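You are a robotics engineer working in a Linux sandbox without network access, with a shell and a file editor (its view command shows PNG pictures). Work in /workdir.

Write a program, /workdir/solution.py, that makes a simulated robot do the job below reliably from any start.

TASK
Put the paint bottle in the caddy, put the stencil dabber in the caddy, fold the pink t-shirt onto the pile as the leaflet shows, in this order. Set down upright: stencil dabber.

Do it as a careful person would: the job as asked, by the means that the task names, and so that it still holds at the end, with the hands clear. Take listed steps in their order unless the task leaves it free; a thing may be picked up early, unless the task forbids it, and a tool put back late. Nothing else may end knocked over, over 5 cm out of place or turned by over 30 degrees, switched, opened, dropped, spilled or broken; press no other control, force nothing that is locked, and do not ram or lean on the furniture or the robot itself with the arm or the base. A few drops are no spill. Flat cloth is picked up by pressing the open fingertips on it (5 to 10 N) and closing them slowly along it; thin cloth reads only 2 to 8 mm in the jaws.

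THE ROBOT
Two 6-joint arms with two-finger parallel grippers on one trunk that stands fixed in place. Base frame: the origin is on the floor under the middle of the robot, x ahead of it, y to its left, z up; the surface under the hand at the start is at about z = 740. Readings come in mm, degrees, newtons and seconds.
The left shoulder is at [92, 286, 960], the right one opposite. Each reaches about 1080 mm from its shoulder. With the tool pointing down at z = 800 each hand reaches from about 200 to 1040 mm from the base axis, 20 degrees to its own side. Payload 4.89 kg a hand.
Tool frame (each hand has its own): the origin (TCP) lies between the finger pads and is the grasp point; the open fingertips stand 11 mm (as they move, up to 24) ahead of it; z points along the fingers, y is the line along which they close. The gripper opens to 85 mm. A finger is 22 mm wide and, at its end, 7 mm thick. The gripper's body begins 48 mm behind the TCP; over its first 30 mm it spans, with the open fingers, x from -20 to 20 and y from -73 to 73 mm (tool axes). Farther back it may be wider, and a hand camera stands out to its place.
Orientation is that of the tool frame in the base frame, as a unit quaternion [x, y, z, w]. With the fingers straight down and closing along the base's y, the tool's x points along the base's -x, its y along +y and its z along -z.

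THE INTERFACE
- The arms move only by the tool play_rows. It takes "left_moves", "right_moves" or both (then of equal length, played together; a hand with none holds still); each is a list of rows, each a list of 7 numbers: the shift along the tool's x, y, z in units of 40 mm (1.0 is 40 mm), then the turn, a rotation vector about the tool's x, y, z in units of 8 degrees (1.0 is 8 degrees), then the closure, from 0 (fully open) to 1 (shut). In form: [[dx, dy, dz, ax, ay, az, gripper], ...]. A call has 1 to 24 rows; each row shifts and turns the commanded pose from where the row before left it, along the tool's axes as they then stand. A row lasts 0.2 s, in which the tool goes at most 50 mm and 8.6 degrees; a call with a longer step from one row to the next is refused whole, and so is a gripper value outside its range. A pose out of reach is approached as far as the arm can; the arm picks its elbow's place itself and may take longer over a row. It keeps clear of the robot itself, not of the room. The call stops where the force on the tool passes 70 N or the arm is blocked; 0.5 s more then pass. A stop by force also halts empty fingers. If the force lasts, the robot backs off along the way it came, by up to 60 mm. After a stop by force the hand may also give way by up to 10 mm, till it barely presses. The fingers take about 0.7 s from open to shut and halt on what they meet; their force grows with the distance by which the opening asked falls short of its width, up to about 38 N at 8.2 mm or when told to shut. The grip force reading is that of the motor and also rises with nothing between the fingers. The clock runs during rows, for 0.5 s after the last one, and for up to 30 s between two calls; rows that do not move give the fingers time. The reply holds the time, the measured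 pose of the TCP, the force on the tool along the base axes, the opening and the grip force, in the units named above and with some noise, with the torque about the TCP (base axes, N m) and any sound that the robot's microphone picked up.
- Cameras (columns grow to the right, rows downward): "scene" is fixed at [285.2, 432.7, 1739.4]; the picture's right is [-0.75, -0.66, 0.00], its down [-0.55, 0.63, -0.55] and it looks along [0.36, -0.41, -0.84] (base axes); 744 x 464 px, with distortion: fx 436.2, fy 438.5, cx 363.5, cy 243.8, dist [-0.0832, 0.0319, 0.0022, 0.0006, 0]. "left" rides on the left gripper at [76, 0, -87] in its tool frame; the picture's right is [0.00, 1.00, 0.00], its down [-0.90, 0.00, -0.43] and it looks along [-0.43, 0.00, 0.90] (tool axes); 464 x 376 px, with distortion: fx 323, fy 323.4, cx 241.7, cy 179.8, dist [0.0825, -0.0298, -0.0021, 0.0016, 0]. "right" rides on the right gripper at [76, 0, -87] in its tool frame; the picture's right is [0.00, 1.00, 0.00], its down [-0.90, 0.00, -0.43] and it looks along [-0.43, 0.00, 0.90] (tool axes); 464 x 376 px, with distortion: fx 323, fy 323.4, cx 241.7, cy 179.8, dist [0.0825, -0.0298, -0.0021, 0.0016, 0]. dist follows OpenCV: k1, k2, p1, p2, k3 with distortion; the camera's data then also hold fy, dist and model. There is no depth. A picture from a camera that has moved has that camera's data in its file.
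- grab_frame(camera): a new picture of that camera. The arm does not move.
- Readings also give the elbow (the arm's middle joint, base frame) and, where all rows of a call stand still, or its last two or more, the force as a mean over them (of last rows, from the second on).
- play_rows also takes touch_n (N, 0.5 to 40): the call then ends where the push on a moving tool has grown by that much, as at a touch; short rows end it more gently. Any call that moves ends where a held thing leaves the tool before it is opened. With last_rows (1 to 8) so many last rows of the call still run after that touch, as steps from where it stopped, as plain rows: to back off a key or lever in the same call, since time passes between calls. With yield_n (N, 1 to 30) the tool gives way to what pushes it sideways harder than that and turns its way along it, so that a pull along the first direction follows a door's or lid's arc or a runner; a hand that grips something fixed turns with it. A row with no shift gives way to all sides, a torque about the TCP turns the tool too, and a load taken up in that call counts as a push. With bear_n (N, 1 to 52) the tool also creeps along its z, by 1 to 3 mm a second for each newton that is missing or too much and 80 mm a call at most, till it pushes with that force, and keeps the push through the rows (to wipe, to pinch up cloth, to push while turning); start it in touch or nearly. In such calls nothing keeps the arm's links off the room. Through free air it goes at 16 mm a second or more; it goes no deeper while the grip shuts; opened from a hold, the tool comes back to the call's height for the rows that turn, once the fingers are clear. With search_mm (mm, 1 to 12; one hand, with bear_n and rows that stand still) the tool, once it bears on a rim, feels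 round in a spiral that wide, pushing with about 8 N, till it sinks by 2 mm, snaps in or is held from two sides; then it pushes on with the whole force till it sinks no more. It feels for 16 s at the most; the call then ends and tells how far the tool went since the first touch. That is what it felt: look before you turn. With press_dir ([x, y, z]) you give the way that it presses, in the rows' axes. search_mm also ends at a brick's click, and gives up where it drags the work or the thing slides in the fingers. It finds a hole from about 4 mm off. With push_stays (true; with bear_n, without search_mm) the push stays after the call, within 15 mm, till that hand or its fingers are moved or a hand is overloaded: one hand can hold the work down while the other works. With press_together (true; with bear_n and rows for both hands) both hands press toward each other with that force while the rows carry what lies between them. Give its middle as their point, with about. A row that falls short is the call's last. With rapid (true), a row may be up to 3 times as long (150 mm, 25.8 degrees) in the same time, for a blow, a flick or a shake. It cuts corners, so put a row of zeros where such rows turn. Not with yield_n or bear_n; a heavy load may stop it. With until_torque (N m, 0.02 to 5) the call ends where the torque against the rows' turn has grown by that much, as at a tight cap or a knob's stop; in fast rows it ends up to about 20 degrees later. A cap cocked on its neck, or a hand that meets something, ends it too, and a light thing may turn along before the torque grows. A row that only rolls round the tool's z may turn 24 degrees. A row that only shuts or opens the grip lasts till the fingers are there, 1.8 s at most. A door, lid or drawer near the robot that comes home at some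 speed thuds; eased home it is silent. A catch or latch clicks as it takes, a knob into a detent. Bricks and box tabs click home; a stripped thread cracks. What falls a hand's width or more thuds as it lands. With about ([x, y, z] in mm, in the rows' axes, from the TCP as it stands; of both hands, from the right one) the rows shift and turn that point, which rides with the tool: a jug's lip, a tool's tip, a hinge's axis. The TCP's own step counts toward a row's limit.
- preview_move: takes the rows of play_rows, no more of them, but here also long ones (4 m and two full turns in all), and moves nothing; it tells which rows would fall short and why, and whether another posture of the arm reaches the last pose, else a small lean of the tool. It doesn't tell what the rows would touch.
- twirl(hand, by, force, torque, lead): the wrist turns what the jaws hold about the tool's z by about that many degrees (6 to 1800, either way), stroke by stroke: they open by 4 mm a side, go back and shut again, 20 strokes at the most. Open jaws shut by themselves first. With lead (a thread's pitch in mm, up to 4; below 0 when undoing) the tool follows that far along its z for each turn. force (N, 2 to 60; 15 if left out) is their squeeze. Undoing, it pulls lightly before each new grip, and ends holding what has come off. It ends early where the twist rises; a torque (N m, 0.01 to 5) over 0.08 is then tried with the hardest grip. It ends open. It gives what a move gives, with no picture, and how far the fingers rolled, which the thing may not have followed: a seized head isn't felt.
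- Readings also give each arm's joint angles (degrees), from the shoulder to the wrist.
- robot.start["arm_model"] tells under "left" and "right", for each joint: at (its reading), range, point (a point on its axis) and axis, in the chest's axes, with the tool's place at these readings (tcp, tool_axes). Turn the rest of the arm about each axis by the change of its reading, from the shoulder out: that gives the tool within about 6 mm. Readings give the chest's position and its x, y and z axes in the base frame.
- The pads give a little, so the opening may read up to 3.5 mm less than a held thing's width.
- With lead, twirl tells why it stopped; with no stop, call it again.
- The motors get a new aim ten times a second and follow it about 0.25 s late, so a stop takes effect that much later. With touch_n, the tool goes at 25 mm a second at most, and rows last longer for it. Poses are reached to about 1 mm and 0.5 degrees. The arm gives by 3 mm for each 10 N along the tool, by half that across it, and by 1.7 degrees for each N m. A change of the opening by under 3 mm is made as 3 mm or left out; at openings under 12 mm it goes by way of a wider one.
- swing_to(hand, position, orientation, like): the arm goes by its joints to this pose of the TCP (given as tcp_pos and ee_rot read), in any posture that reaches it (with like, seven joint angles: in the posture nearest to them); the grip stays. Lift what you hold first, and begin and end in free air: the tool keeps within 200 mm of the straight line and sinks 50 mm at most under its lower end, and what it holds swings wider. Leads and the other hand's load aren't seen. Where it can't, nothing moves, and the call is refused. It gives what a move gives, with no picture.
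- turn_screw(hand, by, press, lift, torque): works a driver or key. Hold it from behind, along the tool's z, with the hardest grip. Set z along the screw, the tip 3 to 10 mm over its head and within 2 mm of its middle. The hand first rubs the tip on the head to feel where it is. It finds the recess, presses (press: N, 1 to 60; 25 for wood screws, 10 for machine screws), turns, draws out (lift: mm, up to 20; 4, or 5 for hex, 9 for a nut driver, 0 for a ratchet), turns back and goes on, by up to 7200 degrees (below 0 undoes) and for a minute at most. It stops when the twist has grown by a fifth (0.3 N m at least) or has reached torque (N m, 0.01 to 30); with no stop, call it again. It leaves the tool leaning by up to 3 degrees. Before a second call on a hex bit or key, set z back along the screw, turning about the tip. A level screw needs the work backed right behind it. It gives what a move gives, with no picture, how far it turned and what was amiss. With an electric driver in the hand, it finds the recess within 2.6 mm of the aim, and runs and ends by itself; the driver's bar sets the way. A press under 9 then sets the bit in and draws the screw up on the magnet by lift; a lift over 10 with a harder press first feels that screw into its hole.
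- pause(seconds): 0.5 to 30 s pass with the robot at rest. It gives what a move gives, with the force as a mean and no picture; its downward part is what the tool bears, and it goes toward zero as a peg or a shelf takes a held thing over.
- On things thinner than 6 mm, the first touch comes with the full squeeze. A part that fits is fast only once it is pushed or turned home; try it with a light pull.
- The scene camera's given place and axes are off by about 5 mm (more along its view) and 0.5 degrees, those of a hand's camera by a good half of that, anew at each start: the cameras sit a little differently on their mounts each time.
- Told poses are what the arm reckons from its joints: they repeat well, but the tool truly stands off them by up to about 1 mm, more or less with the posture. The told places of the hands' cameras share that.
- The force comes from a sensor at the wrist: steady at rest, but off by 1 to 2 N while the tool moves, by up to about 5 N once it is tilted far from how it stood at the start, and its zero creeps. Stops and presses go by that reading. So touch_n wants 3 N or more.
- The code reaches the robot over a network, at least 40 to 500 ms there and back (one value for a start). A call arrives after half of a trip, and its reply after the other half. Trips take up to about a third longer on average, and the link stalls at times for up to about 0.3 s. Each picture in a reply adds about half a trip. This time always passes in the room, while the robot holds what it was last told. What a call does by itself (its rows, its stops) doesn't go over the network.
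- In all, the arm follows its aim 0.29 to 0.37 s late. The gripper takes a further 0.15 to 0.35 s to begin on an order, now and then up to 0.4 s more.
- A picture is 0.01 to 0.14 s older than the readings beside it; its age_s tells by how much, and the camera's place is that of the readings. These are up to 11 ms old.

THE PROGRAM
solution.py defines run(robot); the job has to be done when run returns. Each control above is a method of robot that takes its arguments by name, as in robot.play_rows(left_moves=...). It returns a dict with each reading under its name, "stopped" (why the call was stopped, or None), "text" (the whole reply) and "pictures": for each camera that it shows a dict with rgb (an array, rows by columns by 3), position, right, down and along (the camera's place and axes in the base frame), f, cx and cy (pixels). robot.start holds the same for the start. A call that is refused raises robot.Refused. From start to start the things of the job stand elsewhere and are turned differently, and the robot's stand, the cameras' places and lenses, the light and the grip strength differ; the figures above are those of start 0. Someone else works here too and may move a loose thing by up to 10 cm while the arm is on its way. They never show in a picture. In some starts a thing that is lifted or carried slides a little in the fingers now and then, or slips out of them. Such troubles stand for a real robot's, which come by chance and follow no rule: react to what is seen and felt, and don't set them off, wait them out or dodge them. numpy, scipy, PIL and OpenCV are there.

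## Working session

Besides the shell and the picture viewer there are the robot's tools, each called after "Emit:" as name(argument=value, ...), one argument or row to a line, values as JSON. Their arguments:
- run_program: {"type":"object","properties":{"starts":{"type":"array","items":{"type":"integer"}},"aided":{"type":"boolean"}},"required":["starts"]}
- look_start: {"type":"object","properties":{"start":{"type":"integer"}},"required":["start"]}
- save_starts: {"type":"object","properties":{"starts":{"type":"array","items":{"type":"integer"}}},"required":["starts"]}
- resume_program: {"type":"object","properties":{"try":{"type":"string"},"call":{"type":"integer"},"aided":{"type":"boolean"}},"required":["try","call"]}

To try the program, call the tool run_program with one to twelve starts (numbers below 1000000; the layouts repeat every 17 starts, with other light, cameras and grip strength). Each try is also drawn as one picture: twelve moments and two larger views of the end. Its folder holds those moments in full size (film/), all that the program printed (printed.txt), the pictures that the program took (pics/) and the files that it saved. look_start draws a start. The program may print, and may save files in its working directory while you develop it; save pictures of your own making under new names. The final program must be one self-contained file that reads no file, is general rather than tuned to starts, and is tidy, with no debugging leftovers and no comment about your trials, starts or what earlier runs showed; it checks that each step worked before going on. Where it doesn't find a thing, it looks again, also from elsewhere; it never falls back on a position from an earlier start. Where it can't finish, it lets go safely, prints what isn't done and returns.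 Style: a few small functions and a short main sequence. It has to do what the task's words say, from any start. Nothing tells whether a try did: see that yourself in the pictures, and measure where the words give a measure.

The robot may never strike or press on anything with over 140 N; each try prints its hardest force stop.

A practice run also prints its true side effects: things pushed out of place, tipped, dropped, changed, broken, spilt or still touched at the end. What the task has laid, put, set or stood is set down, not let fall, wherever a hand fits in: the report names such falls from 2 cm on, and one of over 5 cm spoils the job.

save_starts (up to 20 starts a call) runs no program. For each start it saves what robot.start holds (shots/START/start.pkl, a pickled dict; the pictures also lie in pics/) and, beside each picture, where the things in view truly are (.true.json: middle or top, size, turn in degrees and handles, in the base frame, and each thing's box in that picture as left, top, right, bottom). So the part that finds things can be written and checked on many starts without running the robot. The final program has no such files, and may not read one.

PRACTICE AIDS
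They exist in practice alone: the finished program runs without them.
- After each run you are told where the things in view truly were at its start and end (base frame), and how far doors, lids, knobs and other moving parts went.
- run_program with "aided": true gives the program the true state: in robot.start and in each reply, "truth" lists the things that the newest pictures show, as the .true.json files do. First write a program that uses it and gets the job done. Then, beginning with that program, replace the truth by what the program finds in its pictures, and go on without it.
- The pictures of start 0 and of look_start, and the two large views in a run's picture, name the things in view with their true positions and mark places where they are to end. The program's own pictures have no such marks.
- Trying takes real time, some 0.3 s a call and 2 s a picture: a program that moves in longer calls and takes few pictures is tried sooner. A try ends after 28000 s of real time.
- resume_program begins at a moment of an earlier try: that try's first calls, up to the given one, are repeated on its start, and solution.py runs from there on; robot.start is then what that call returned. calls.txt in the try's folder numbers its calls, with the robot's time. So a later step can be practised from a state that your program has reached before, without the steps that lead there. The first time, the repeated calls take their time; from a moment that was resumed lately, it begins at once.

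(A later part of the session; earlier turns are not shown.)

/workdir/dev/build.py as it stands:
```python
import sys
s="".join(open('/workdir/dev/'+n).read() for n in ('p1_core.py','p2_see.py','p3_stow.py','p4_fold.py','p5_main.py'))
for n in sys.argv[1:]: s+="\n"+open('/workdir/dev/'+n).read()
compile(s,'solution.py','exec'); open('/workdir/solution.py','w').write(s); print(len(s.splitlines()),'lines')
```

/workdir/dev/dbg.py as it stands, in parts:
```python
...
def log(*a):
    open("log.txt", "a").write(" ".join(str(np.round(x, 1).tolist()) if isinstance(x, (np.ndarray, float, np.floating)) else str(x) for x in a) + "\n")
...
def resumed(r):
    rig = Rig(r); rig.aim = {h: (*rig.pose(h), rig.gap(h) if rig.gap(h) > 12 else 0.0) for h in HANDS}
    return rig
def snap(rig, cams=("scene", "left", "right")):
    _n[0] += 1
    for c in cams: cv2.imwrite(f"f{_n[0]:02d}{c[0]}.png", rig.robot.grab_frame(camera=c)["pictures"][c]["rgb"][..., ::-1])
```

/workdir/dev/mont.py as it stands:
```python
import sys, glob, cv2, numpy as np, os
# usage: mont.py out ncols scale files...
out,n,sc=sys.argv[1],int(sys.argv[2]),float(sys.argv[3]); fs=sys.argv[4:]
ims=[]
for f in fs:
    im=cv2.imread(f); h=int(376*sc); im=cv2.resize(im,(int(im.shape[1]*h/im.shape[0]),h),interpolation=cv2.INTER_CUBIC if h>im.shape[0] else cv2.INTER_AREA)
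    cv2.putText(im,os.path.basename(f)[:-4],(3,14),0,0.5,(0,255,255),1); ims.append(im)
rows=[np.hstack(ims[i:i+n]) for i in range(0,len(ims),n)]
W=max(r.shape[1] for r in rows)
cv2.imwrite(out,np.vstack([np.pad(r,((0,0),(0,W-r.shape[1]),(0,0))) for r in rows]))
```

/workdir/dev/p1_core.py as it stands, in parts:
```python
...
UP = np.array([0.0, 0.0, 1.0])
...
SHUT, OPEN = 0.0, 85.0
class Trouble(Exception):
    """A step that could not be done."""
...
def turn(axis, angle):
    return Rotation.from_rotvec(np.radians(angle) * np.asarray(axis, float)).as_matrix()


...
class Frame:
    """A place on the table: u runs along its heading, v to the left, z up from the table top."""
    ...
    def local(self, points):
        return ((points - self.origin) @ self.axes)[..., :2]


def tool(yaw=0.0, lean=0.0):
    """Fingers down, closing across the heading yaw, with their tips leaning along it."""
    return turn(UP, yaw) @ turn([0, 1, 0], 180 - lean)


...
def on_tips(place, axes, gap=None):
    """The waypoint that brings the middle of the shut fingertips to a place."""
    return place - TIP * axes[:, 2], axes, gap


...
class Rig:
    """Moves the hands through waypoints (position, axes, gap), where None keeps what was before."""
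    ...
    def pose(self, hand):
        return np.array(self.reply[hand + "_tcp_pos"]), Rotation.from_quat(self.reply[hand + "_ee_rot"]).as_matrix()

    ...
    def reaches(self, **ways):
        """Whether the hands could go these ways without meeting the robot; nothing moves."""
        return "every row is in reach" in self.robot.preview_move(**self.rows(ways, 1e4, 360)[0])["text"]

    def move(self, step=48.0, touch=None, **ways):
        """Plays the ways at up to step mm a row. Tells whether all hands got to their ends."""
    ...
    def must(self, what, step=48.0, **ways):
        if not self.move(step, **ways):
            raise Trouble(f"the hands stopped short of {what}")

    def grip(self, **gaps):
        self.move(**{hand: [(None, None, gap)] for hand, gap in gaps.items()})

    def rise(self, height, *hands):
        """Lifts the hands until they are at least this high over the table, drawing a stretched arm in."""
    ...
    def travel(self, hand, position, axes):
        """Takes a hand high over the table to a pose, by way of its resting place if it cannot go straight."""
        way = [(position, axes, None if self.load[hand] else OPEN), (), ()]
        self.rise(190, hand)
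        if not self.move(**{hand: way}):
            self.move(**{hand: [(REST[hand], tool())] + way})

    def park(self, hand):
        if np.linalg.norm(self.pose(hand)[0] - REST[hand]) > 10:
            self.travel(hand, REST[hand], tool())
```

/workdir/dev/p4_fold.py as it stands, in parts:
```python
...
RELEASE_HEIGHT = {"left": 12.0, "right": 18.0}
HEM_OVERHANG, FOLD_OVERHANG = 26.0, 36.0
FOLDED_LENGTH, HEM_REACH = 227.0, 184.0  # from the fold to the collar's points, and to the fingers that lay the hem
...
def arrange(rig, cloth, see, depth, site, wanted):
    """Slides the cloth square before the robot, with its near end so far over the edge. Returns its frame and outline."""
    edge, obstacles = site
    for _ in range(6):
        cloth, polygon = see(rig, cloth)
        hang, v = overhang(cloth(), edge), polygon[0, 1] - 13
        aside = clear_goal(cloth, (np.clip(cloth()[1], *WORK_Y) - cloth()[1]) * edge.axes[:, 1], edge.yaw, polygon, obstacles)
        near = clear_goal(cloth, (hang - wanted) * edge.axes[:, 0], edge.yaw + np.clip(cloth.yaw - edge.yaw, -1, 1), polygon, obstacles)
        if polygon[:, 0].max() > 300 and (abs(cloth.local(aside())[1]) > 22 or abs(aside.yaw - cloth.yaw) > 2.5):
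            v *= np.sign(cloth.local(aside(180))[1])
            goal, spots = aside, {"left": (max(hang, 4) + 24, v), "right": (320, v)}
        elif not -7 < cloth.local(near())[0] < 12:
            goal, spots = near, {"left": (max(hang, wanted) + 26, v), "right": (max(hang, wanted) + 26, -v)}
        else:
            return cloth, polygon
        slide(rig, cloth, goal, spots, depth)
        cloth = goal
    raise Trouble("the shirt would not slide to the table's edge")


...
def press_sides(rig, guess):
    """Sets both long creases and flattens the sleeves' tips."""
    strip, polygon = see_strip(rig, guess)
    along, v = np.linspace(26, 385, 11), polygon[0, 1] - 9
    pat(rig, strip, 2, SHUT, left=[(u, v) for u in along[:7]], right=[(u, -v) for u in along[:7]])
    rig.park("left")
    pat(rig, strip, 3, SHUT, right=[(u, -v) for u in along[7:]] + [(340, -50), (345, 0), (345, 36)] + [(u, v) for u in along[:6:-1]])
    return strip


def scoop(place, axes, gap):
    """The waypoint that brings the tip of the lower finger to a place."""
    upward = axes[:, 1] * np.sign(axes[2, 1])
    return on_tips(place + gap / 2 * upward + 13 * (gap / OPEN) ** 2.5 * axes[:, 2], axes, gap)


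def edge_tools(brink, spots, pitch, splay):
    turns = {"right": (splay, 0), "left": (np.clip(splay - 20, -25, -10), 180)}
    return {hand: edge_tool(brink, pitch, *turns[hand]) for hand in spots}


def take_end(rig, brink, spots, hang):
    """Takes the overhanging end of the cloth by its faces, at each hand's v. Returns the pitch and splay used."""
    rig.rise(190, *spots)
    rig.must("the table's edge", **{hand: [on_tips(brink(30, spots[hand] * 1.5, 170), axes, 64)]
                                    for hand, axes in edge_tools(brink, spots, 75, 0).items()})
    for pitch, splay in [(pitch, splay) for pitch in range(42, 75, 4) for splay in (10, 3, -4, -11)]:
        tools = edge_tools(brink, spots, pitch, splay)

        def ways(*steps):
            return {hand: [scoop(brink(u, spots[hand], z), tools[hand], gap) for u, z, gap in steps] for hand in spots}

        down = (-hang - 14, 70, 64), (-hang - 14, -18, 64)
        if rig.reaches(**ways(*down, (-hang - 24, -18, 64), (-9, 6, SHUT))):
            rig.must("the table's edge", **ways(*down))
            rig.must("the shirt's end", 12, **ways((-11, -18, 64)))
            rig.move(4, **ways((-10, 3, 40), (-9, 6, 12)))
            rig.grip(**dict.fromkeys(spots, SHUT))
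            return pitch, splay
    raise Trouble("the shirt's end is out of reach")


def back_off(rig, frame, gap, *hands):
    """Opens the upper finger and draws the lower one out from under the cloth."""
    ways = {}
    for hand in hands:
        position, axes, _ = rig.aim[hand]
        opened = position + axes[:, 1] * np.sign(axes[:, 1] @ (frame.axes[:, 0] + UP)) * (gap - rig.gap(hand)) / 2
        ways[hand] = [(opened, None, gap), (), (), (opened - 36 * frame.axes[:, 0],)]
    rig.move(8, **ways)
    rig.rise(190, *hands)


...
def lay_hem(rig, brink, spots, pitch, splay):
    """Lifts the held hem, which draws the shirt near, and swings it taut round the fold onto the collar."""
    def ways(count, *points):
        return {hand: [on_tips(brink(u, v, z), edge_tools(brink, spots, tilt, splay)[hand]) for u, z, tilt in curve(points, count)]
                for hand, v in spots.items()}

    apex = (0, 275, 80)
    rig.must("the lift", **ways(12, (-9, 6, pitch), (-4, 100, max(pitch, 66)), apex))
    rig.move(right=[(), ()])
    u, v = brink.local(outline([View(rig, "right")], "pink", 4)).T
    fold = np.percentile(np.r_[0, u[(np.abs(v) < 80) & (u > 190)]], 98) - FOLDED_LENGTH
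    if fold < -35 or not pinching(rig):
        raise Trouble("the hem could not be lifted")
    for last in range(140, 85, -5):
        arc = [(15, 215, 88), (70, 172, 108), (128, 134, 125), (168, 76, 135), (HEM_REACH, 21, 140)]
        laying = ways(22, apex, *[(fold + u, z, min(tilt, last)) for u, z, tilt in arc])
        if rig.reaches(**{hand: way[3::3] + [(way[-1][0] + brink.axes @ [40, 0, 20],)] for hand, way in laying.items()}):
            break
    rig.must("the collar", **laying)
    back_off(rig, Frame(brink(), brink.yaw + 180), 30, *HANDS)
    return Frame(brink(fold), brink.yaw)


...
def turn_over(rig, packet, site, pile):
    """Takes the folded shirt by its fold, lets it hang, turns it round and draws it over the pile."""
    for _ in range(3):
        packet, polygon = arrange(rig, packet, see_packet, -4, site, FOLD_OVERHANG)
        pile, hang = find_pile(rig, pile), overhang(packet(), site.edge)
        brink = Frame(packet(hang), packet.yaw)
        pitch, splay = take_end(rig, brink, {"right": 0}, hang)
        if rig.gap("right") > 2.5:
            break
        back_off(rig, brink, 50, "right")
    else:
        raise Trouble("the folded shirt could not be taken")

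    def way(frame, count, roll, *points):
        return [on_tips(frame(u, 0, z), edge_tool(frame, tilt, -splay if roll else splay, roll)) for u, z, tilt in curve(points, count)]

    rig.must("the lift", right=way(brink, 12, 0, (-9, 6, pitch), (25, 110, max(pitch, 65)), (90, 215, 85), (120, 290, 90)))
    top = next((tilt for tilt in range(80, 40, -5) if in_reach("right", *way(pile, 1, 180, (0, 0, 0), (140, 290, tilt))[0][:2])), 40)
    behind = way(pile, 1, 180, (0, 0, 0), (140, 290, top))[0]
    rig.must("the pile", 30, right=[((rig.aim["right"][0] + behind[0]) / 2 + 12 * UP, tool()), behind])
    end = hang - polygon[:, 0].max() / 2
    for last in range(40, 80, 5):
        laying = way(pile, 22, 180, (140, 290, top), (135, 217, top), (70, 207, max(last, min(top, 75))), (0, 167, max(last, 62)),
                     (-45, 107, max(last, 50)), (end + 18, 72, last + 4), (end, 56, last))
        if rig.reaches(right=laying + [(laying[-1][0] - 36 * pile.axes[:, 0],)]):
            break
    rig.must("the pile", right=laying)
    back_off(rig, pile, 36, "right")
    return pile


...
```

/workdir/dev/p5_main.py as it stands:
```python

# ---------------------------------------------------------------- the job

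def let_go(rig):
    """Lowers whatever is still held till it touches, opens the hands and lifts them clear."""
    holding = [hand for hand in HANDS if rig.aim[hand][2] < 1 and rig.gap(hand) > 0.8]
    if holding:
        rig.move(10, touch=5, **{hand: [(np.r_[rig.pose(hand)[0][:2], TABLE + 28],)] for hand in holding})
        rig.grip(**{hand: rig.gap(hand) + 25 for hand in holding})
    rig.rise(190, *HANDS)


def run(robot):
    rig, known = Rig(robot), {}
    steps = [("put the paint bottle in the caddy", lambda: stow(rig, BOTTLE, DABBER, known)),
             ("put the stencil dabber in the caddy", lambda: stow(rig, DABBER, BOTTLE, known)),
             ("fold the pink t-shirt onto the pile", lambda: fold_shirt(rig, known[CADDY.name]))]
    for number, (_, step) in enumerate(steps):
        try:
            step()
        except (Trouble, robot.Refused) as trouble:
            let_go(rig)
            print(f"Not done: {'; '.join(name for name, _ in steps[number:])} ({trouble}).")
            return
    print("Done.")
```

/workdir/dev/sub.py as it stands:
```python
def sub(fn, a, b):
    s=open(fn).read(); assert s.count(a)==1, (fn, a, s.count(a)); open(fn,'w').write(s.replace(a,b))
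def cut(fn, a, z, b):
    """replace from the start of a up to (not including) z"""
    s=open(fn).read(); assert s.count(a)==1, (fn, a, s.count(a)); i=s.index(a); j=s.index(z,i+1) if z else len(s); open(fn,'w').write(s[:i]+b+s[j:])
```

View /tmp/m.png

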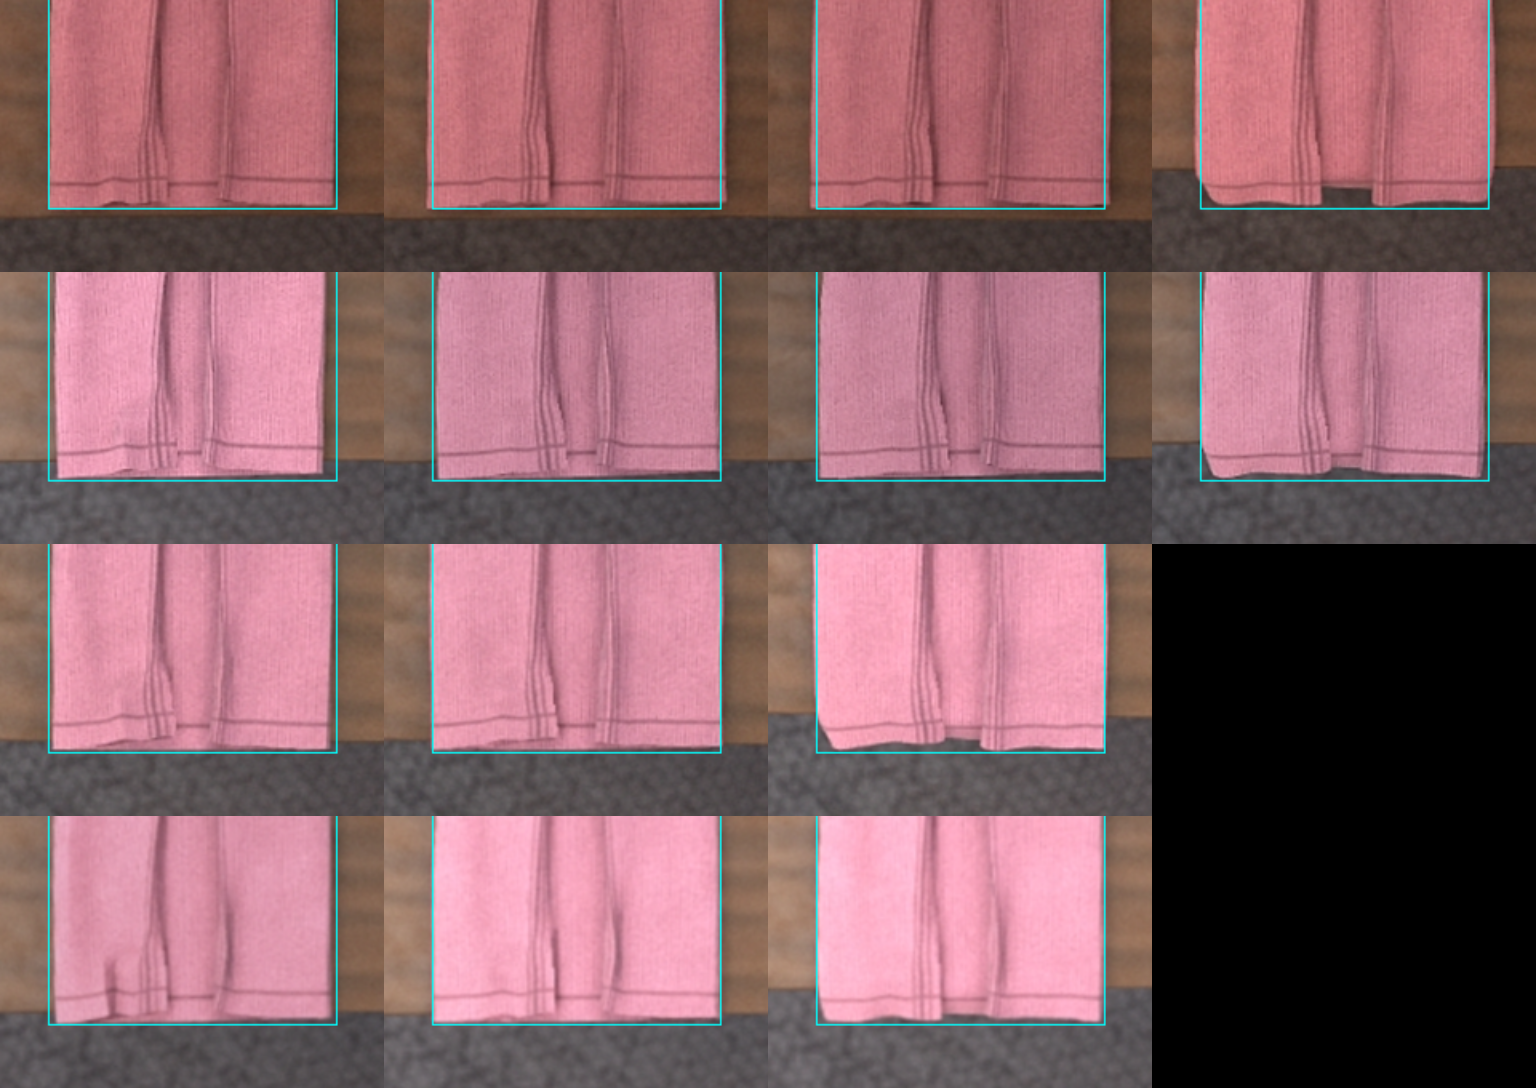

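View /tmp/m2.png

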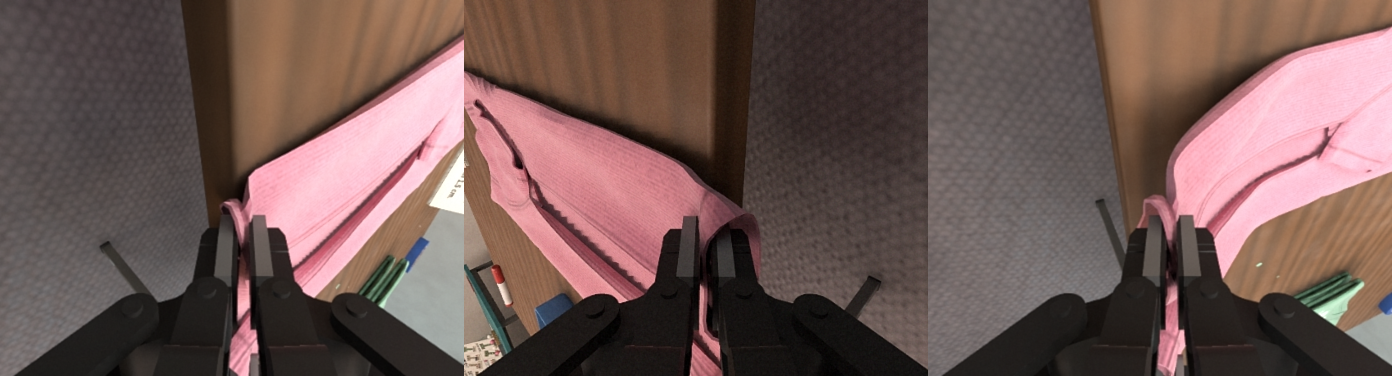

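```bash
cd /workdir/dev
cat > v1.py <<'E'
def variant(r):
    rig = Rig(r); rig.park("left")
    for y in (-135, -195, -100):
      brink = Frame([399, y], 0); spots = {"right": 0}; hang = 35
      for pitch in (42, 46, 50, 54, 58):
        out = []
        for splay in (10, 3, -4, -11):
            tools = edge_tools(brink, spots, pitch, splay); low = max(-32, 21 - 85 * np.cos(np.radians(pitch)))
            def ways(*steps): return {hand: [scoop(brink(u, spots[hand], z), tools[hand], gap) for u, z, gap in steps] for hand in spots}
            rig.move(right=[on_tips(brink(30, 0, 170), edge_tools(brink, spots, 75, 0)["right"], 85)]) if np.linalg.norm(rig.pose("right")[0] - brink(30, 0, 190)) > 40 else 0
            path = (-hang - 14, 70, 85), (-hang - 14, low, 85), (-6, low, 85), (-6, 3, 44), (-4, 6, 0)
            a = rig.reaches(**ways(*path)); b = rig.reaches(**ways(*path[:2], (-hang - 26, low - 8, 85), (-6, low - 8, 85), *path[2:]))
            c = ""
            if a:
                c = "RUN" + str(int(rig.move(**ways(*path[:2])))) + str(int(rig.move(12, **ways(*path[2:]))))
                rig.move(**ways((-20, 60, 85)))
            out.append(f"{splay}:{int(a)}{int(b)}{c}")
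        log(y, pitch, *out)
E
python3 build.py dbg.py v1.py
```

```text
1039 lines
```

Emit:
resume_program(
  try="019_start6",
  call=1,
)

```text
start 6: the program ran to its end; ended at 327 s after 269 calls; force stops 0; side effects: none; picture: runs/022_start6/film.png
truly, at the start (base frame, mm): paint bottle middle [443.0, 307.0, 782.0], turned 64.0 degrees; caddy top [613.0, 185.0, 744.0], turned -20.0 degrees; stencil dabber middle [474.0, 200.0, 768.0], turned 9.0 degrees; pink t-shirt middle [704.0, -145.0, 742.0], its own corners (two of the hem, then the upper outer ends) [[475.0, -314.0, 742.0], [471.0, 19.0, 742.0], [816.0, 109.0, 743.0], [822.0, -396.0, 743.0]], the middle of its top edge [907.0, -143.0, 742.0], 100% lying open; caddy middle [613.0, 185.0, 757.0], turned -20.0 degrees
truly, at the end (base frame, mm): paint bottle middle [443.0, 307.0, 782.0], turned 64.0 degrees; caddy top [613.0, 185.0, 744.0], turned -20.0 degrees; stencil dabber middle [474.0, 200.0, 768.0], turned 9.0 degrees; pink t-shirt middle [704.0, -145.0, 742.0], its own corners (two of the hem, then the upper outer ends) [[475.0, -314.0, 742.0], [471.0, 19.0, 742.0], [816.0, 109.0, 743.0], [822.0, -396.0, 743.0]], the middle of its top edge [907.0, -143.0, 742.0], 100% lying open; caddy middle [613.0, 185.0, 757.0], turned -20.0 degrees
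```

```bash
cd /workdir/runs/022_start6; sed 's/out of reach, approached as far as the arm can//' log.txt | cut -c1-200
```

```text
-135 42 10:00 3:00 -4:00 -11:00
-135 46 10:00 3:00 -4:10RUN11 -11:11RUN11
-135 50 10:10RUN11 3:11RUN11 -4:11RUN11 -11:11RUN11
-135 54 10:11RUN11 3:11RUN11 -4:11RUN11 -11:11RUN11
-135 58 10:11RUN11 3:11RUN11 -4:11RUN11 -11:11RUN11
-195 42 10:00 3:00 -4:00 -11:00
-195 46 10:00 3:00 -4:00 -11:10RUN11
-195 50 10:00 3:00 -4:11RUN11 -11:11RUN11
-195 54 10:00 3:10RUN11 -4:11RUN11 -11:11RUN11
-195 58 10:00 3:11RUN11 -4:11RUN11 -11:11RUN11
-100 42 10:00 3:00 -4:00 -11:00
-100 46 10:00 3:00 -4:10RUN11 -11:11RUN11
-100 50 10:10RUN11 3:11RUN11 -4:11RUN11 -11:11RUN11
-100 54 10:11RUN11 3:11RUN11 -4:11RUN11 -11:11RUN11
-100 58 10:11RUN11 3:11RUN11 -4:11RUN11 -11:11RUN11
```

```bash
cd /workdir/dev; python3 - <<'E'
from sub import *
f='p4_fold.py'
cut(f,'def take_end(','def back_off','''def take_end(rig, brink, spots, hang):
    """Takes the overhanging end of the cloth by its faces, at each hand's v. Returns the pitch and splay used."""
    above = {hand: [on_tips(brink(30, spots[hand] * 1.5, 170), axes, OPEN)] for hand, axes in edge_tools(brink, spots, 75, 0).items()}
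    rig.rise(190, *spots)
    rig.must("the table's edge", **above)
    for pitch, splay in [(pitch, splay) for pitch in range(42, 70, 4) for splay in (3, 10, -4, -11)]:
        tools, low = edge_tools(brink, spots, pitch, splay), max(-32, 21 - OPEN * np.cos(np.radians(pitch)))

        def ways(*steps):
            return {hand: [scoop(brink(u, spots[hand], z), tools[hand], gap) for u, z, gap in steps] for hand in spots}

        over, behind, under = (-hang - 16, 70, OPEN), (-hang - 16, low, OPEN), (-6, low, OPEN)
        closing = (-6, 3, 44), (-4, 6, 12)
        if rig.reaches(**ways(over, behind, (-hang - 28, low - 8, OPEN), (-6, low - 8, OPEN), under, *closing)):
            if rig.move(**ways(over, behind)) and rig.move(12, **ways(under)):
                rig.move(5, **ways(*closing))
                rig.grip(**dict.fromkeys(spots, SHUT))
                return pitch, splay
            rig.move(**ways(over))
    raise Trouble("the shirt's end is out of reach")


''')
sub(f,'HEM_OVERHANG, FOLD_OVERHANG = 26.0, 36.0','HEM_OVERHANG, FOLD_OVERHANG = 23.0, 32.0')
sub(f,'apex = (0, 275, 80)','apex = (0, 270, 80)')
sub(f,'(-9, 6, pitch), (-4, 100, max(pitch, 66))','(-4, 6, pitch), (-2, 100, max(pitch, 66))')
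sub(f,'(-9, 6, pitch), (25, 110,','(-4, 6, pitch), (25, 110,')
sub(f,'end = hang - polygon[:, 0].max() / 2','end = hang + 3 - polygon[:, 0].max() / 2')
sub(f,'np.linspace(26, 385, 11)','np.linspace(70, 385, 10)')
sub(f,'left=[(u, v) for u in along[:7]], right=[(u, -v) for u in along[:7]]','left=[(u, v) for u in along[:6]], right=[(u, -v) for u in along[:6]]')
sub(f,'for u in along[7:]]','for u in along[6:]]')
sub(f,'along[:6:-1]','along[:5:-1]')
sub(f,'''        elif not -7 < cloth.local(near())[0] < 12:
            goal, spots = near, {"left": (max(hang, wanted) + 26, v), "right": (max(hang, wanted) + 26, -v)}
''','''        elif not -7 < cloth.local(near())[0] < 10:
            u = wanted + 26 if hang < wanted else min(polygon[:, 0].max() - 80, 230)
            goal, spots = near, {"left": (u, v), "right": (u, -v)}
''')
E
python3 build.py dbg.py
```

```text
1022 lines
```

Emit:
run_program(
  starts=[2,6,1,13,3,12],
  aided=true,
)

```text
start 2: the program ran to its end; ended at 389 s after 242 calls; force stops 0; side effects: none; picture: runs/023_start2/film.png
truly, at the start (base frame, mm): paint bottle middle [561.0, 17.0, 782.0], turned -84.0 degrees; caddy top [627.0, 177.0, 744.0], turned 94.0 degrees; stencil dabber middle [796.0, 16.0, 768.0], turned -172.0 degrees; pink t-shirt middle [775.0, -293.0, 742.0], its own corners (two of the hem, then the upper outer ends) [[551.0, -469.0, 742.0], [537.0, -137.0, 742.0], [879.0, -36.0, 743.0], [901.0, -540.0, 743.0]], the middle of its top edge [978.0, -284.0, 742.0], 100% lying open; caddy middle [627.0, 177.0, 757.0], turned 94.0 degrees
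truly, at the end (base frame, mm): paint bottle middle [596.0, 173.0, 786.0], turned -70.0 degrees; caddy top [627.0, 177.0, 744.0], turned 94.0 degrees; stencil dabber middle [656.0, 179.0, 772.0], turned -164.0 degrees; pink t-shirt middle [683.0, -674.0, 799.0], its own corners (two of the hem, then the upper outer ends) [[781.0, -607.0, 797.0], [794.0, -681.0, 805.0], [699.0, -614.0, 805.0], [722.0, -719.0, 806.0]], the middle of its top edge [796.0, -661.0, 794.0], 25% lying open; folded green t-shirt middle [692.0, -671.0, 771.0], turned -77.0 degrees; folded green t-shirt middle [694.0, -673.0, 750.0], turned -80.0 degrees; caddy middle [627.0, 177.0, 757.0], turned 94.0 degrees
Done.

start 6: the program ran to its end; ended at 441 s after 266 calls; force stops 0; side effects: none; picture: runs/023_start6/film.png
truly, at the start (base frame, mm): paint bottle middle [443.0, 307.0, 782.0], turned 64.0 degrees; caddy top [613.0, 185.0, 744.0], turned -20.0 degrees; stencil dabber middle [474.0, 200.0, 768.0], turned 9.0 degrees; pink t-shirt middle [704.0, -145.0, 742.0], its own corners (two of the hem, then the upper outer ends) [[475.0, -314.0, 742.0], [471.0, 19.0, 742.0], [816.0, 109.0, 743.0], [822.0, -396.0, 743.0]], the middle of its top edge [907.0, -143.0, 742.0], 100% lying open; caddy middle [613.0, 185.0, 757.0], turned -20.0 degrees
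truly, at the end (base frame, mm): paint bottle middle [625.0, 210.0, 786.0], turned 59.0 degrees; caddy top [613.0, 184.0, 744.0], turned -20.0 degrees; stencil dabber middle [602.0, 151.0, 772.0], turned 1.0 degrees; pink t-shirt middle [663.0, -559.0, 798.0], its own corners (two of the hem, then the upper outer ends) [[767.0, -516.0, 789.0], [775.0, -592.0, 794.0], [681.0, -497.0, 792.0], [703.0, -615.0, 799.0]], the middle of its top edge [778.0, -546.0, 812.0], 25% lying open; folded green t-shirt middle [674.0, -560.0, 771.0], turned -84.0 degrees; folded green t-shirt middle [676.0, -565.0, 750.0], turned -86.0 degrees; caddy middle [613.0, 184.0, 757.0], turned -20.0 degrees
Done.

start 1: the program ran to its end; ended at 392 s after 260 calls; force stops 0; side effects: none; picture: runs/023_start1/film.png
truly, at the start (base frame, mm): paint bottle middle [559.0, 314.0, 782.0], turned -149.0 degrees; caddy top [760.0, 255.0, 744.0], turned -87.0 degrees; stencil dabber middle [444.0, 212.0, 768.0], turned 11.0 degrees; pink t-shirt middle [654.0, -85.0, 742.0], its own corners (two of the hem, then the upper outer ends) [[418.0, -245.0, 742.0], [427.0, 88.0, 742.0], [776.0, 164.0, 743.0], [762.0, -341.0, 743.0]], the middle of its top edge [857.0, -91.0, 742.0], 100% lying open; caddy middle [760.0, 255.0, 757.0], turned -87.0 degrees; folded green t-shirt middle [578.0, -447.0, 771.0], turned -70.0 degrees
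truly, at the end (base frame, mm): paint bottle middle [792.0, 255.0, 786.0], turned -149.0 degrees; caddy top [760.0, 255.0, 744.0], turned -87.0 degrees; stencil dabber middle [728.0, 253.0, 772.0], turned 26.0 degrees; pink t-shirt middle [567.0, -449.0, 797.0], its own corners (two of the hem, then the upper outer ends) [[648.0, -356.0, 795.0], [675.0, -445.0, 793.0], [570.0, -382.0, 793.0], [622.0, -495.0, 800.0]], the middle of its top edge [671.0, -409.0, 783.0], 26% lying open; folded green t-shirt middle [578.0, -447.0, 771.0], turned -70.0 degrees; folded green t-shirt middle [581.0, -453.0, 750.0], turned -73.0 degrees
Done.

start 13: the program ran to its end; ended at 518 s after 266 calls; force stops 0; side effects: none; picture: runs/023_start13/film.png
truly, at the start (base frame, mm): paint bottle middle [736.0, 265.0, 782.0], turned 92.0 degrees; caddy top [638.0, 82.0, 744.0], turned -101.0 degrees; stencil dabber middle [507.0, 74.0, 768.0], turned 70.0 degrees; pink t-shirt middle [740.0, -184.0, 742.0], its own corners (two of the hem, then the upper outer ends) [[501.0, -339.0, 742.0], [517.0, -7.0, 742.0], [867.0, 62.0, 743.0], [842.0, -442.0, 743.0]], the middle of its top edge [943.0, -194.0, 742.0], 100% lying open; caddy middle [638.0, 82.0, 757.0], turned -101.0 degrees
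truly, at the end (base frame, mm): paint bottle middle [670.0, 76.0, 786.0], turned 75.0 degrees; caddy top [638.0, 82.0, 744.0], turned -101.0 degrees; stencil dabber middle [607.0, 88.0, 772.0], turned 50.0 degrees; pink t-shirt middle [736.0, -562.0, 797.0], its own corners (two of the hem, then the upper outer ends) [[851.0, -512.0, 788.0], [841.0, -601.0, 793.0], [753.0, -509.0, 791.0], [763.0, -626.0, 800.0]], the middle of its top edge [845.0, -558.0, 785.0], 25% lying open; folded green t-shirt middle [747.0, -562.0, 771.0], turned -86.0 degrees; folded green t-shirt middle [749.0, -569.0, 750.0], turned -89.0 degrees
Done.

start 3: the program ran to its end; ended at 385 s after 244 calls; force stops 0; side effects: none; picture: runs/023_start3/film.png
truly, at the start (base frame, mm): paint bottle middle [621.0, 167.0, 782.0], turned -135.0 degrees; caddy top [819.0, 219.0, 744.0], turned -90.0 degrees; stencil dabber middle [619.0, 52.0, 768.0], turned 122.0 degrees; pink t-shirt middle [806.0, -191.0, 742.0], its own corners (two of the hem, then the upper outer ends) [[578.0, -362.0, 742.0], [571.0, -29.0, 742.0], [916.0, 64.0, 743.0], [926.0, -441.0, 743.0]], the middle of its top edge [1009.0, -187.0, 742.0], 100% lying open; caddy middle [819.0, 219.0, 757.0], turned -90.0 degrees
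truly, at the end (base frame, mm): paint bottle middle [849.0, 218.0, 786.0], turned -126.0 degrees; caddy top [819.0, 219.0, 744.0], turned -90.0 degrees; stencil dabber middle [788.0, 217.0, 772.0], turned 140.0 degrees; pink t-shirt middle [809.0, -622.0, 798.0], its own corners (two of the hem, then the upper outer ends) [[944.0, -610.0, 800.0], [897.0, -687.0, 797.0], [847.0, -575.0, 798.0], [810.0, -685.0, 802.0]], the middle of its top edge [913.0, -661.0, 785.0], 24% lying open; folded green t-shirt middle [823.0, -629.0, 771.0], turned -111.0 degrees; folded green t-shirt middle [817.0, -633.0, 750.0], turned -114.0 degrees
Done.

start 12: the program ran to its end; ended at 524 s after 281 calls; force stops 0; side effects: none; picture: runs/023_start12/film.png
truly, at the start (base frame, mm): paint bottle middle [727.0, 120.0, 782.0], turned 29.0 degrees; caddy top [929.0, 136.0, 744.0], turned -121.0 degrees; stencil dabber middle [638.0, 185.0, 768.0], turned 38.0 degrees; pink t-shirt middle [807.0, -239.0, 742.0], its own corners (two of the hem, then the upper outer ends) [[565.0, -390.0, 742.0], [587.0, -57.0, 742.0], [938.0, 6.0, 743.0], [905.0, -498.0, 743.0]], the middle of its top edge [1009.0, -252.0, 742.0], 100% lying open
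truly, at the end (base frame, mm): paint bottle middle [953.0, 120.0, 786.0], turned 3.0 degrees; caddy top [929.0, 136.0, 744.0], turned -121.0 degrees; stencil dabber middle [902.0, 150.0, 772.0], turned 42.0 degrees; pink t-shirt middle [754.0, -678.0, 797.0], its own corners (two of the hem, then the upper outer ends) [[864.0, -677.0, 790.0], [845.0, -760.0, 788.0], [792.0, -619.0, 799.0], [765.0, -745.0, 799.0]], the middle of its top edge [855.0, -726.0, 791.0], 25% lying open; folded green t-shirt middle [761.0, -680.0, 771.0], turned -108.0 degrees; folded green t-shirt middle [757.0, -687.0, 750.0], turned -110.0 degrees
Done.
```

```bash
cd /workdir/runs; cat > ../dev/S <<'E'
#!/bin/bash
# S run : short summary + relief montage
r=$1
for d in /workdir/runs/${r}_start*; do echo "== ${d##*start}"; grep -e "!!" -e RESULT -e "take_end" -e "side.*False" -e "pick.*False" -e "tilt" -e Error -e "Not done" $d/log.txt | sed -e 's/, /,/g' -e 's/ t=[0-9]* real=[0-9]*//' -e 's/out of reach,approached as far as the arm can//g' -e 's/ | l.*gap=\(.*\) | r.*gap=/ gaps \1 /' | cut -c1-220; grep "  cloth" $d/log.txt | tail -1 | sed 's/, /,/g'; done
python3 /workdir/dev/mont.py /tmp/m.png 4 ${2:-0.8} $(ls /workdir/runs/${r}_start*/r[0-9]*.png)
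E
chmod +x ../dev/S; ../dev/S 023
```

```text
== 1
[take_end (54,3) hang 20] c192 gaps 4.0 4.7
  tilt 140.2
[take_end (46,-4) hang 29] c241 gaps 85.0 4.3
  tilt 135.0
  RESULT centre [-3.9,0.5] yaw 1.9 size 234.5 177.1 range [[-119.9,112.9],[-88.9,92.1]] own [[100,60,55],[93,-32,53],[17,64,53],[26,-60,60],[102,3,43]] top 80
  cloth [369.1,-85.3] 0.6 size 222.4 190.7 own [[206,-32,5],[205,28,4],[125,-58,15],[126,65,8],[213,-1,2]] top 29
== 12
  !! call 23 stopped in row 6 (left hand): the held thing left the tool; the commanded pose is now the measured one ['stopped in row 6 (left hand): the held thing left the tool; the commanded pose is now the measured one
  !! call 151 None ['left hand : row 2 (row 2: the arm would meet the other arm; short by 32.0 mm and 0.0 degrees)'] [591.0,-222.0,858.0] [890.0,-149.0,891.0]
  !! call 152 None ['left hand : row 1 (row 1: the arm would meet the other arm; short by 29.0 mm and 0.0 degrees)'] [591.0,-223.0,865.0] [890.0,-149.0,891.0]
[take_end (42,3) hang 21] c213 gaps 4.4 4.8
  tilt 110.4
[take_end (42,3) hang 31] c263 gaps 85.2 4.0
  tilt 139.7
  RESULT centre [2.3,-2.6] yaw -0.4 size 228.4 176.9 range [[-112.0,115.5],[-90.9,85.9]] own [[99,35,50],[106,-50,48],[13,69,59],[26,-60,59],[106,-14,51]] top 84
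  cloth [518.9,-133.2] -0.3 size 222.1 186.8 own [[210,-24,5],[212,26,4],[119,-64,15],[126,59,11],[212,3,2]] top 28
== 13
[take_end (50,3) hang 23] c197 gaps 4.0 4.8
  tilt 135.0
[take_end (46,-11) hang 29] c248 gaps 85.2 4.4
  tilt 140.0
  RESULT centre [0.0,0.7] yaw -2.4 size 232.7 175.3 range [[-116.1,116.4],[-86.0,88.1]] own [[110,42,48],[94,-46,53],[13,53,51],[14,-65,60],[101,-3,45]] top 78
  cloth [418.7,-132.3] 0.1 size 221.6 186.7 own [[216,-41,4],[207,26,5],[119,-52,15],[120,58,12],[210,-8,2]] top 31
== 2
[take_end (42,3) hang 19] c178 gaps 3.6 4.3
  tilt 120.0
[take_end (42,3) hang 30] c224 gaps 85.3 4.7
  tilt 140.2
  RESULT centre [0.4,2.6] yaw 0.7 size 238.3 180.6 range [[-118.7,119.2],[-88.5,91.8]] own [[104,39,57],[99,-36,65],[22,52,65],[20,-56,66],[105,-17,54]] top 85
  cloth [469.1,-135.0] 0.4 size 220.7 191.1 own [[206,-27,4],[207,29,4],[116,-63,16],[121,54,11],[211,0,2]] top 32
== 3
[take_end (42,3) hang 21] c176 gaps 4.3 4.1
  tilt 110.0
[take_end (42,3) hang 28] c225 gaps 85.3 5.9
  tilt 140.2
  RESULT centre [-1.7,-2.9] yaw -0.7 size 230.4 175.1 range [[-116.8,112.9],[-89.1,84.8]] own [[110,61,60],[93,-28,57],[7,59,58],[11,-57,62],[99,2,45]] top 81
  cloth [521.2,-138.2] 1.0 size 221.8 190.0 own [[210,-47,5],[204,29,5],[114,-61,14],[113,62,10],[210,-4,2]] top 30
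== 6
[take_end (54,3) hang 21] c199 gaps 4.4 3.7
  tilt 140.2
[take_end (46,-11) hang 30] c248 gaps 85.1 4.4
  tilt 139.9
  RESULT centre [-3.0,2.1] yaw 2.0 size 235.3 174.0 range [[-119.5,114.9],[-85.0,88.8]] own [[100,34,49],[99,-43,54],[16,62,52],[25,-57,59],[107,2,72]] top 81
  cloth [368.8,-132.4] -0.5 size 223.4 190.4 own [[211,-32,5],[209,28,4],[127,-54,14],[125,64,10],[211,-2,2]] top 28
```

View /tmp/m.png

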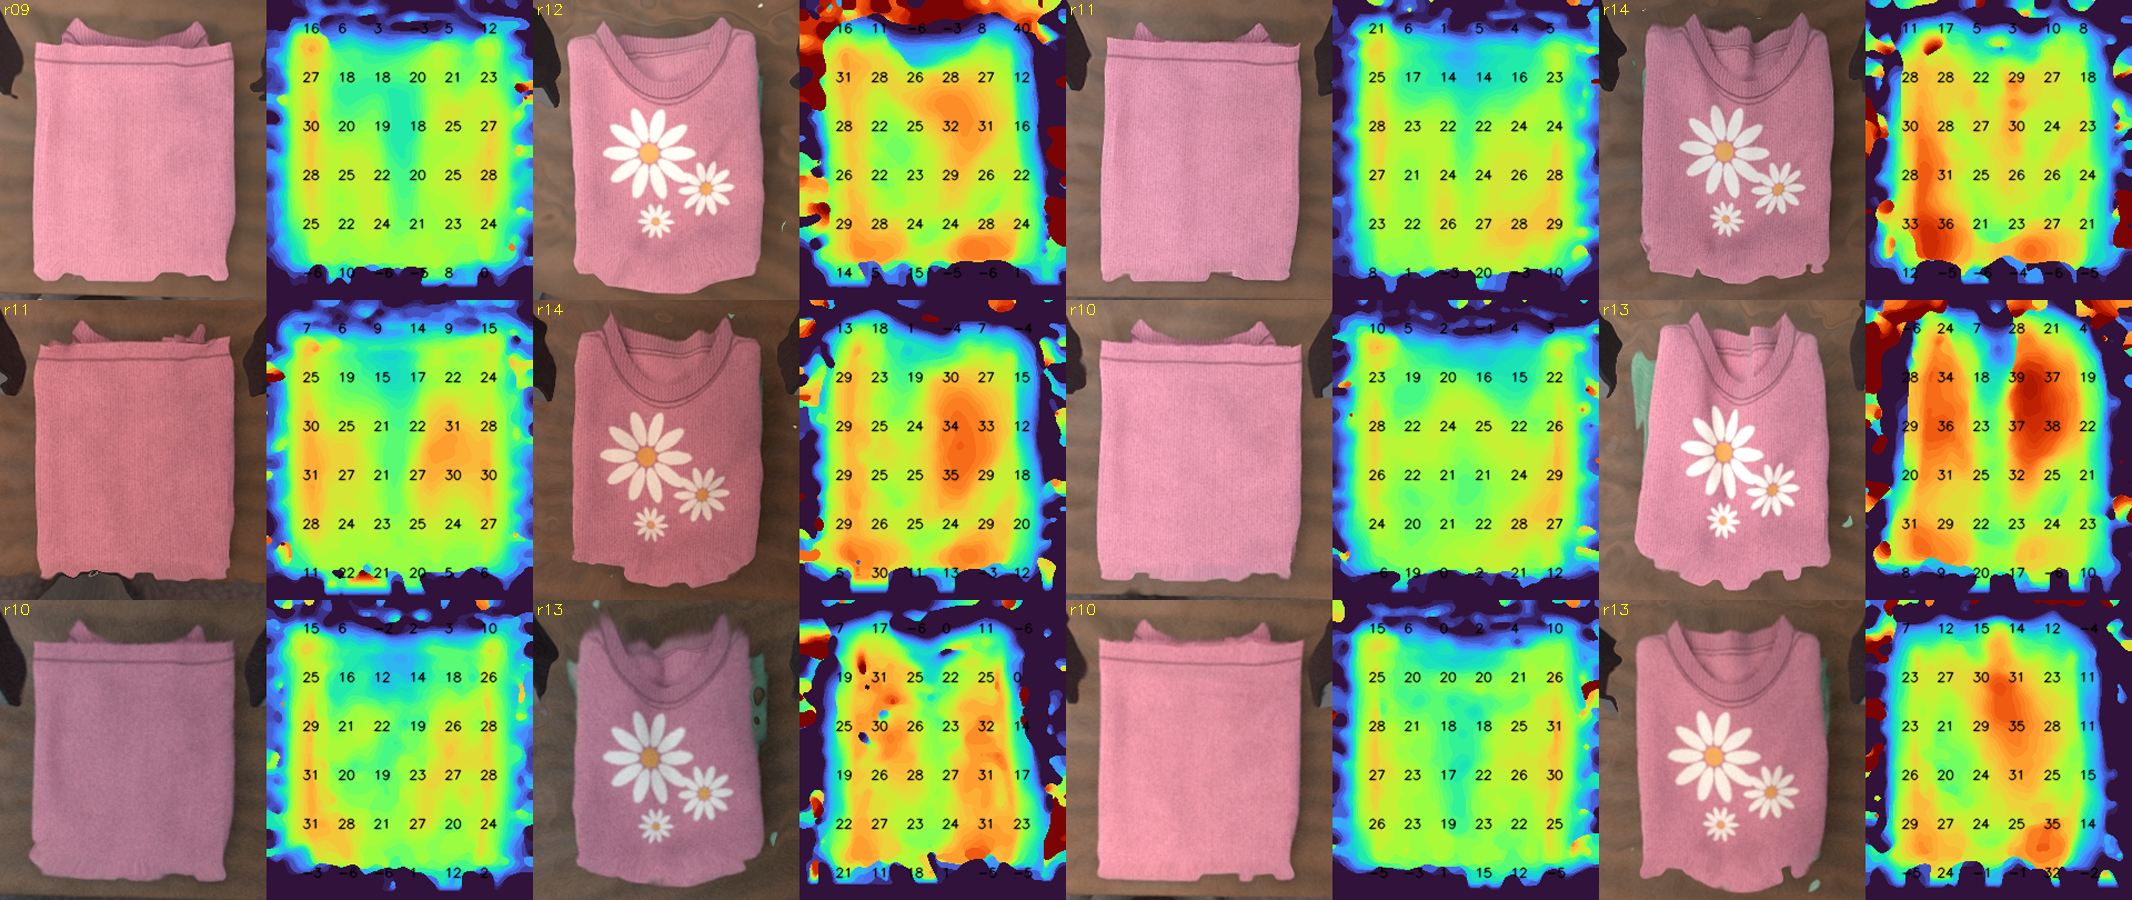

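```bash
cd /workdir/dev
python3 - <<'E'
from sub import *
f='p4_fold.py'
sub(f,'''        raise Trouble("the folded shirt could not be taken")

    def way(''','''        raise Trouble("the folded shirt could not be taken")
    lay_on_pile(rig, brink, pile, pitch, splay, hang + 3 - polygon[:, 0].max() / 2)
    return pile


def lay_on_pile(rig, brink, pile, pitch, splay, end):
    """Lets the held shirt hang, turns it round and draws it over the pile till the fingers are at this u."""
    def way(''')
sub(f,'    end = hang + 3 - polygon[:, 0].max() / 2\n','')
sub(f,'''    back_off(rig, pile, 36, "right")
    return pile
''','''    back_off(rig, pile, 36, "right")
''')
sub(f,'''"""Takes the folded shirt by its fold, lets it hang, turns it round and draws it over the pile."""''','''"""Takes the folded shirt by its fold and turns it over onto the pile. Returns the pile's frame."""''')
E
grep -h "frame \|  edge\|  pile" ../runs/023_start3/log.txt | cut -c1-100
cat > v0.py <<'E'
def setup3(r):
    rig = resumed(r); rig.trim["right"] = np.array(TRIM)
    packet = Frame([521.2, -138.2], 1.0)
    return rig, Frame(packet(28), packet.yaw), Frame(*PILE), 42, 3, 28 + 3 - 111
E
python3 - <<'E'
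import re
t=open('/workdir/runs/023_start3/log.txt').read()
trim=re.search(r'trim (\[.*?\])',t).group(1); p=re.findall(r'  pile (\[.*?\]) (\S+)',t)[-1]
open('/workdir/dev/v0.py','a').write(f"TRIM={trim}; PILE=({p[0]},{p[1]})\n")
E
cat > v1.py <<'E'
def variant(r):
    rig, brink, pile, pitch, splay, end = setup3(r)
    rig.travel("left", np.array([650., 130, 900]), turn(UP, -80) @ tool(0, 80) )
    mv = rig.move
    def move(step=48.0, touch=None, **ways):
        w = ways["right"]
        if len(w) < 10: ok = mv(step, touch, **ways); snap(rig); return ok
        n = 2 if len(w) < 20 else 4
        for part in np.array_split(np.arange(len(w)), n):
            ok = mv(step, touch, right=w[part[0]:part[-1] + 1]); snap(rig)
        return ok
    rig.move = move
    lay_on_pile(rig, brink, pile, pitch, splay, end)
E
python3 build.py dbg.py v0.py v1.py
```

```text
  frame [573.7, -195.6] 1.2 trim [2.29, 0.31, -0.28, -0.05, 0.14, 0.06] own [[1, -166, 2], [1, 167, 
  edge [549.7, -196.1] -0.0
  pile [819.4, -627.8] -20.7 err [-3.6, 1.2] -111.0
  pile [819.7, -627.8] -20.7 err [-3.3, 1.2] -111.0
1045 lines
```

Emit:
resume_program(
  try="023_start3",
  call=225,
  aided=true,
)

```text
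start 3: the program ran to its end; ended at 381 s after 39 calls; force stops 0; side effects: none; picture: runs/024_start3/film.png
truly, at the start (base frame, mm): paint bottle middle [621.0, 167.0, 782.0], turned -135.0 degrees; caddy top [819.0, 219.0, 744.0], turned -90.0 degrees; stencil dabber middle [619.0, 52.0, 768.0], turned 122.0 degrees; pink t-shirt middle [806.0, -191.0, 742.0], its own corners (two of the hem, then the upper outer ends) [[578.0, -362.0, 742.0], [571.0, -29.0, 742.0], [916.0, 64.0, 743.0], [926.0, -441.0, 743.0]], the middle of its top edge [1009.0, -187.0, 742.0], 100% lying open; caddy middle [819.0, 219.0, 757.0], turned -90.0 degrees
truly, at the end (base frame, mm): paint bottle middle [849.0, 218.0, 786.0], turned -126.0 degrees; stencil dabber middle [788.0, 217.0, 772.0], turned 140.0 degrees; pink t-shirt middle [808.0, -623.0, 798.0], its own corners (two of the hem, then the upper outer ends) [[942.0, -612.0, 804.0], [893.0, -693.0, 795.0], [847.0, -575.0, 796.0], [808.0, -686.0, 804.0]], the middle of its top edge [915.0, -663.0, 785.0], 25% lying open; folded green t-shirt middle [823.0, -629.0, 771.0], turned -111.0 degrees; folded green t-shirt middle [817.0, -633.0, 750.0], turned -114.0 degrees; caddy middle [819.0, 219.0, 757.0], turned -90.0 degrees
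```

```bash
cd /workdir/runs/024_start3; cut -c1-200 log.txt; cat > ../../dev/film.py <<'E'
import cv2,numpy as np,glob,sys
rows=[]
for c in sys.argv[1]:
    ims=[]
    for f in sorted(glob.glob(f'f[0-9]*{c}.png'))[:8]:
        i=cv2.imread(f)
        if c!='r':
            g=np.log(cv2.GaussianBlur(i.astype(np.float32),(0,0),1)+1); m=((g[...,2]+g[...,0]-2*g[...,1])>0.3)&(g[...,0]-g[...,1]>-0.03)
            n,l,st,ce=cv2.connectedComponentsWithStats(m.astype(np.uint8)); k=1+st[1:,4].argmax() if n>1 else 0
            h=int(max(55,0.75*max(st[k,2],st[k,3]))); i=cv2.getRectSubPix(i,(2*h,2*h),(float(st[k,0]+st[k,2]/2),float(st[k,1]+st[k,3]/2)))
        ims.append(cv2.resize(i,(250,250),interpolation=cv2.INTER_CUBIC if c!='r' else cv2.INTER_AREA))
    rows.append(np.hstack(ims))
cv2.imwrite('/tmp/m.png',np.vstack(rows))
E
python3 ../../dev/film.py slr
```

```text
[back_off] c31 t=376 real=988 | l [649, 129, 901] F=0.3 gap=85.3 | r [728, -592, 811] F=-1.3 gap=4.3
  tilt 140.2
```

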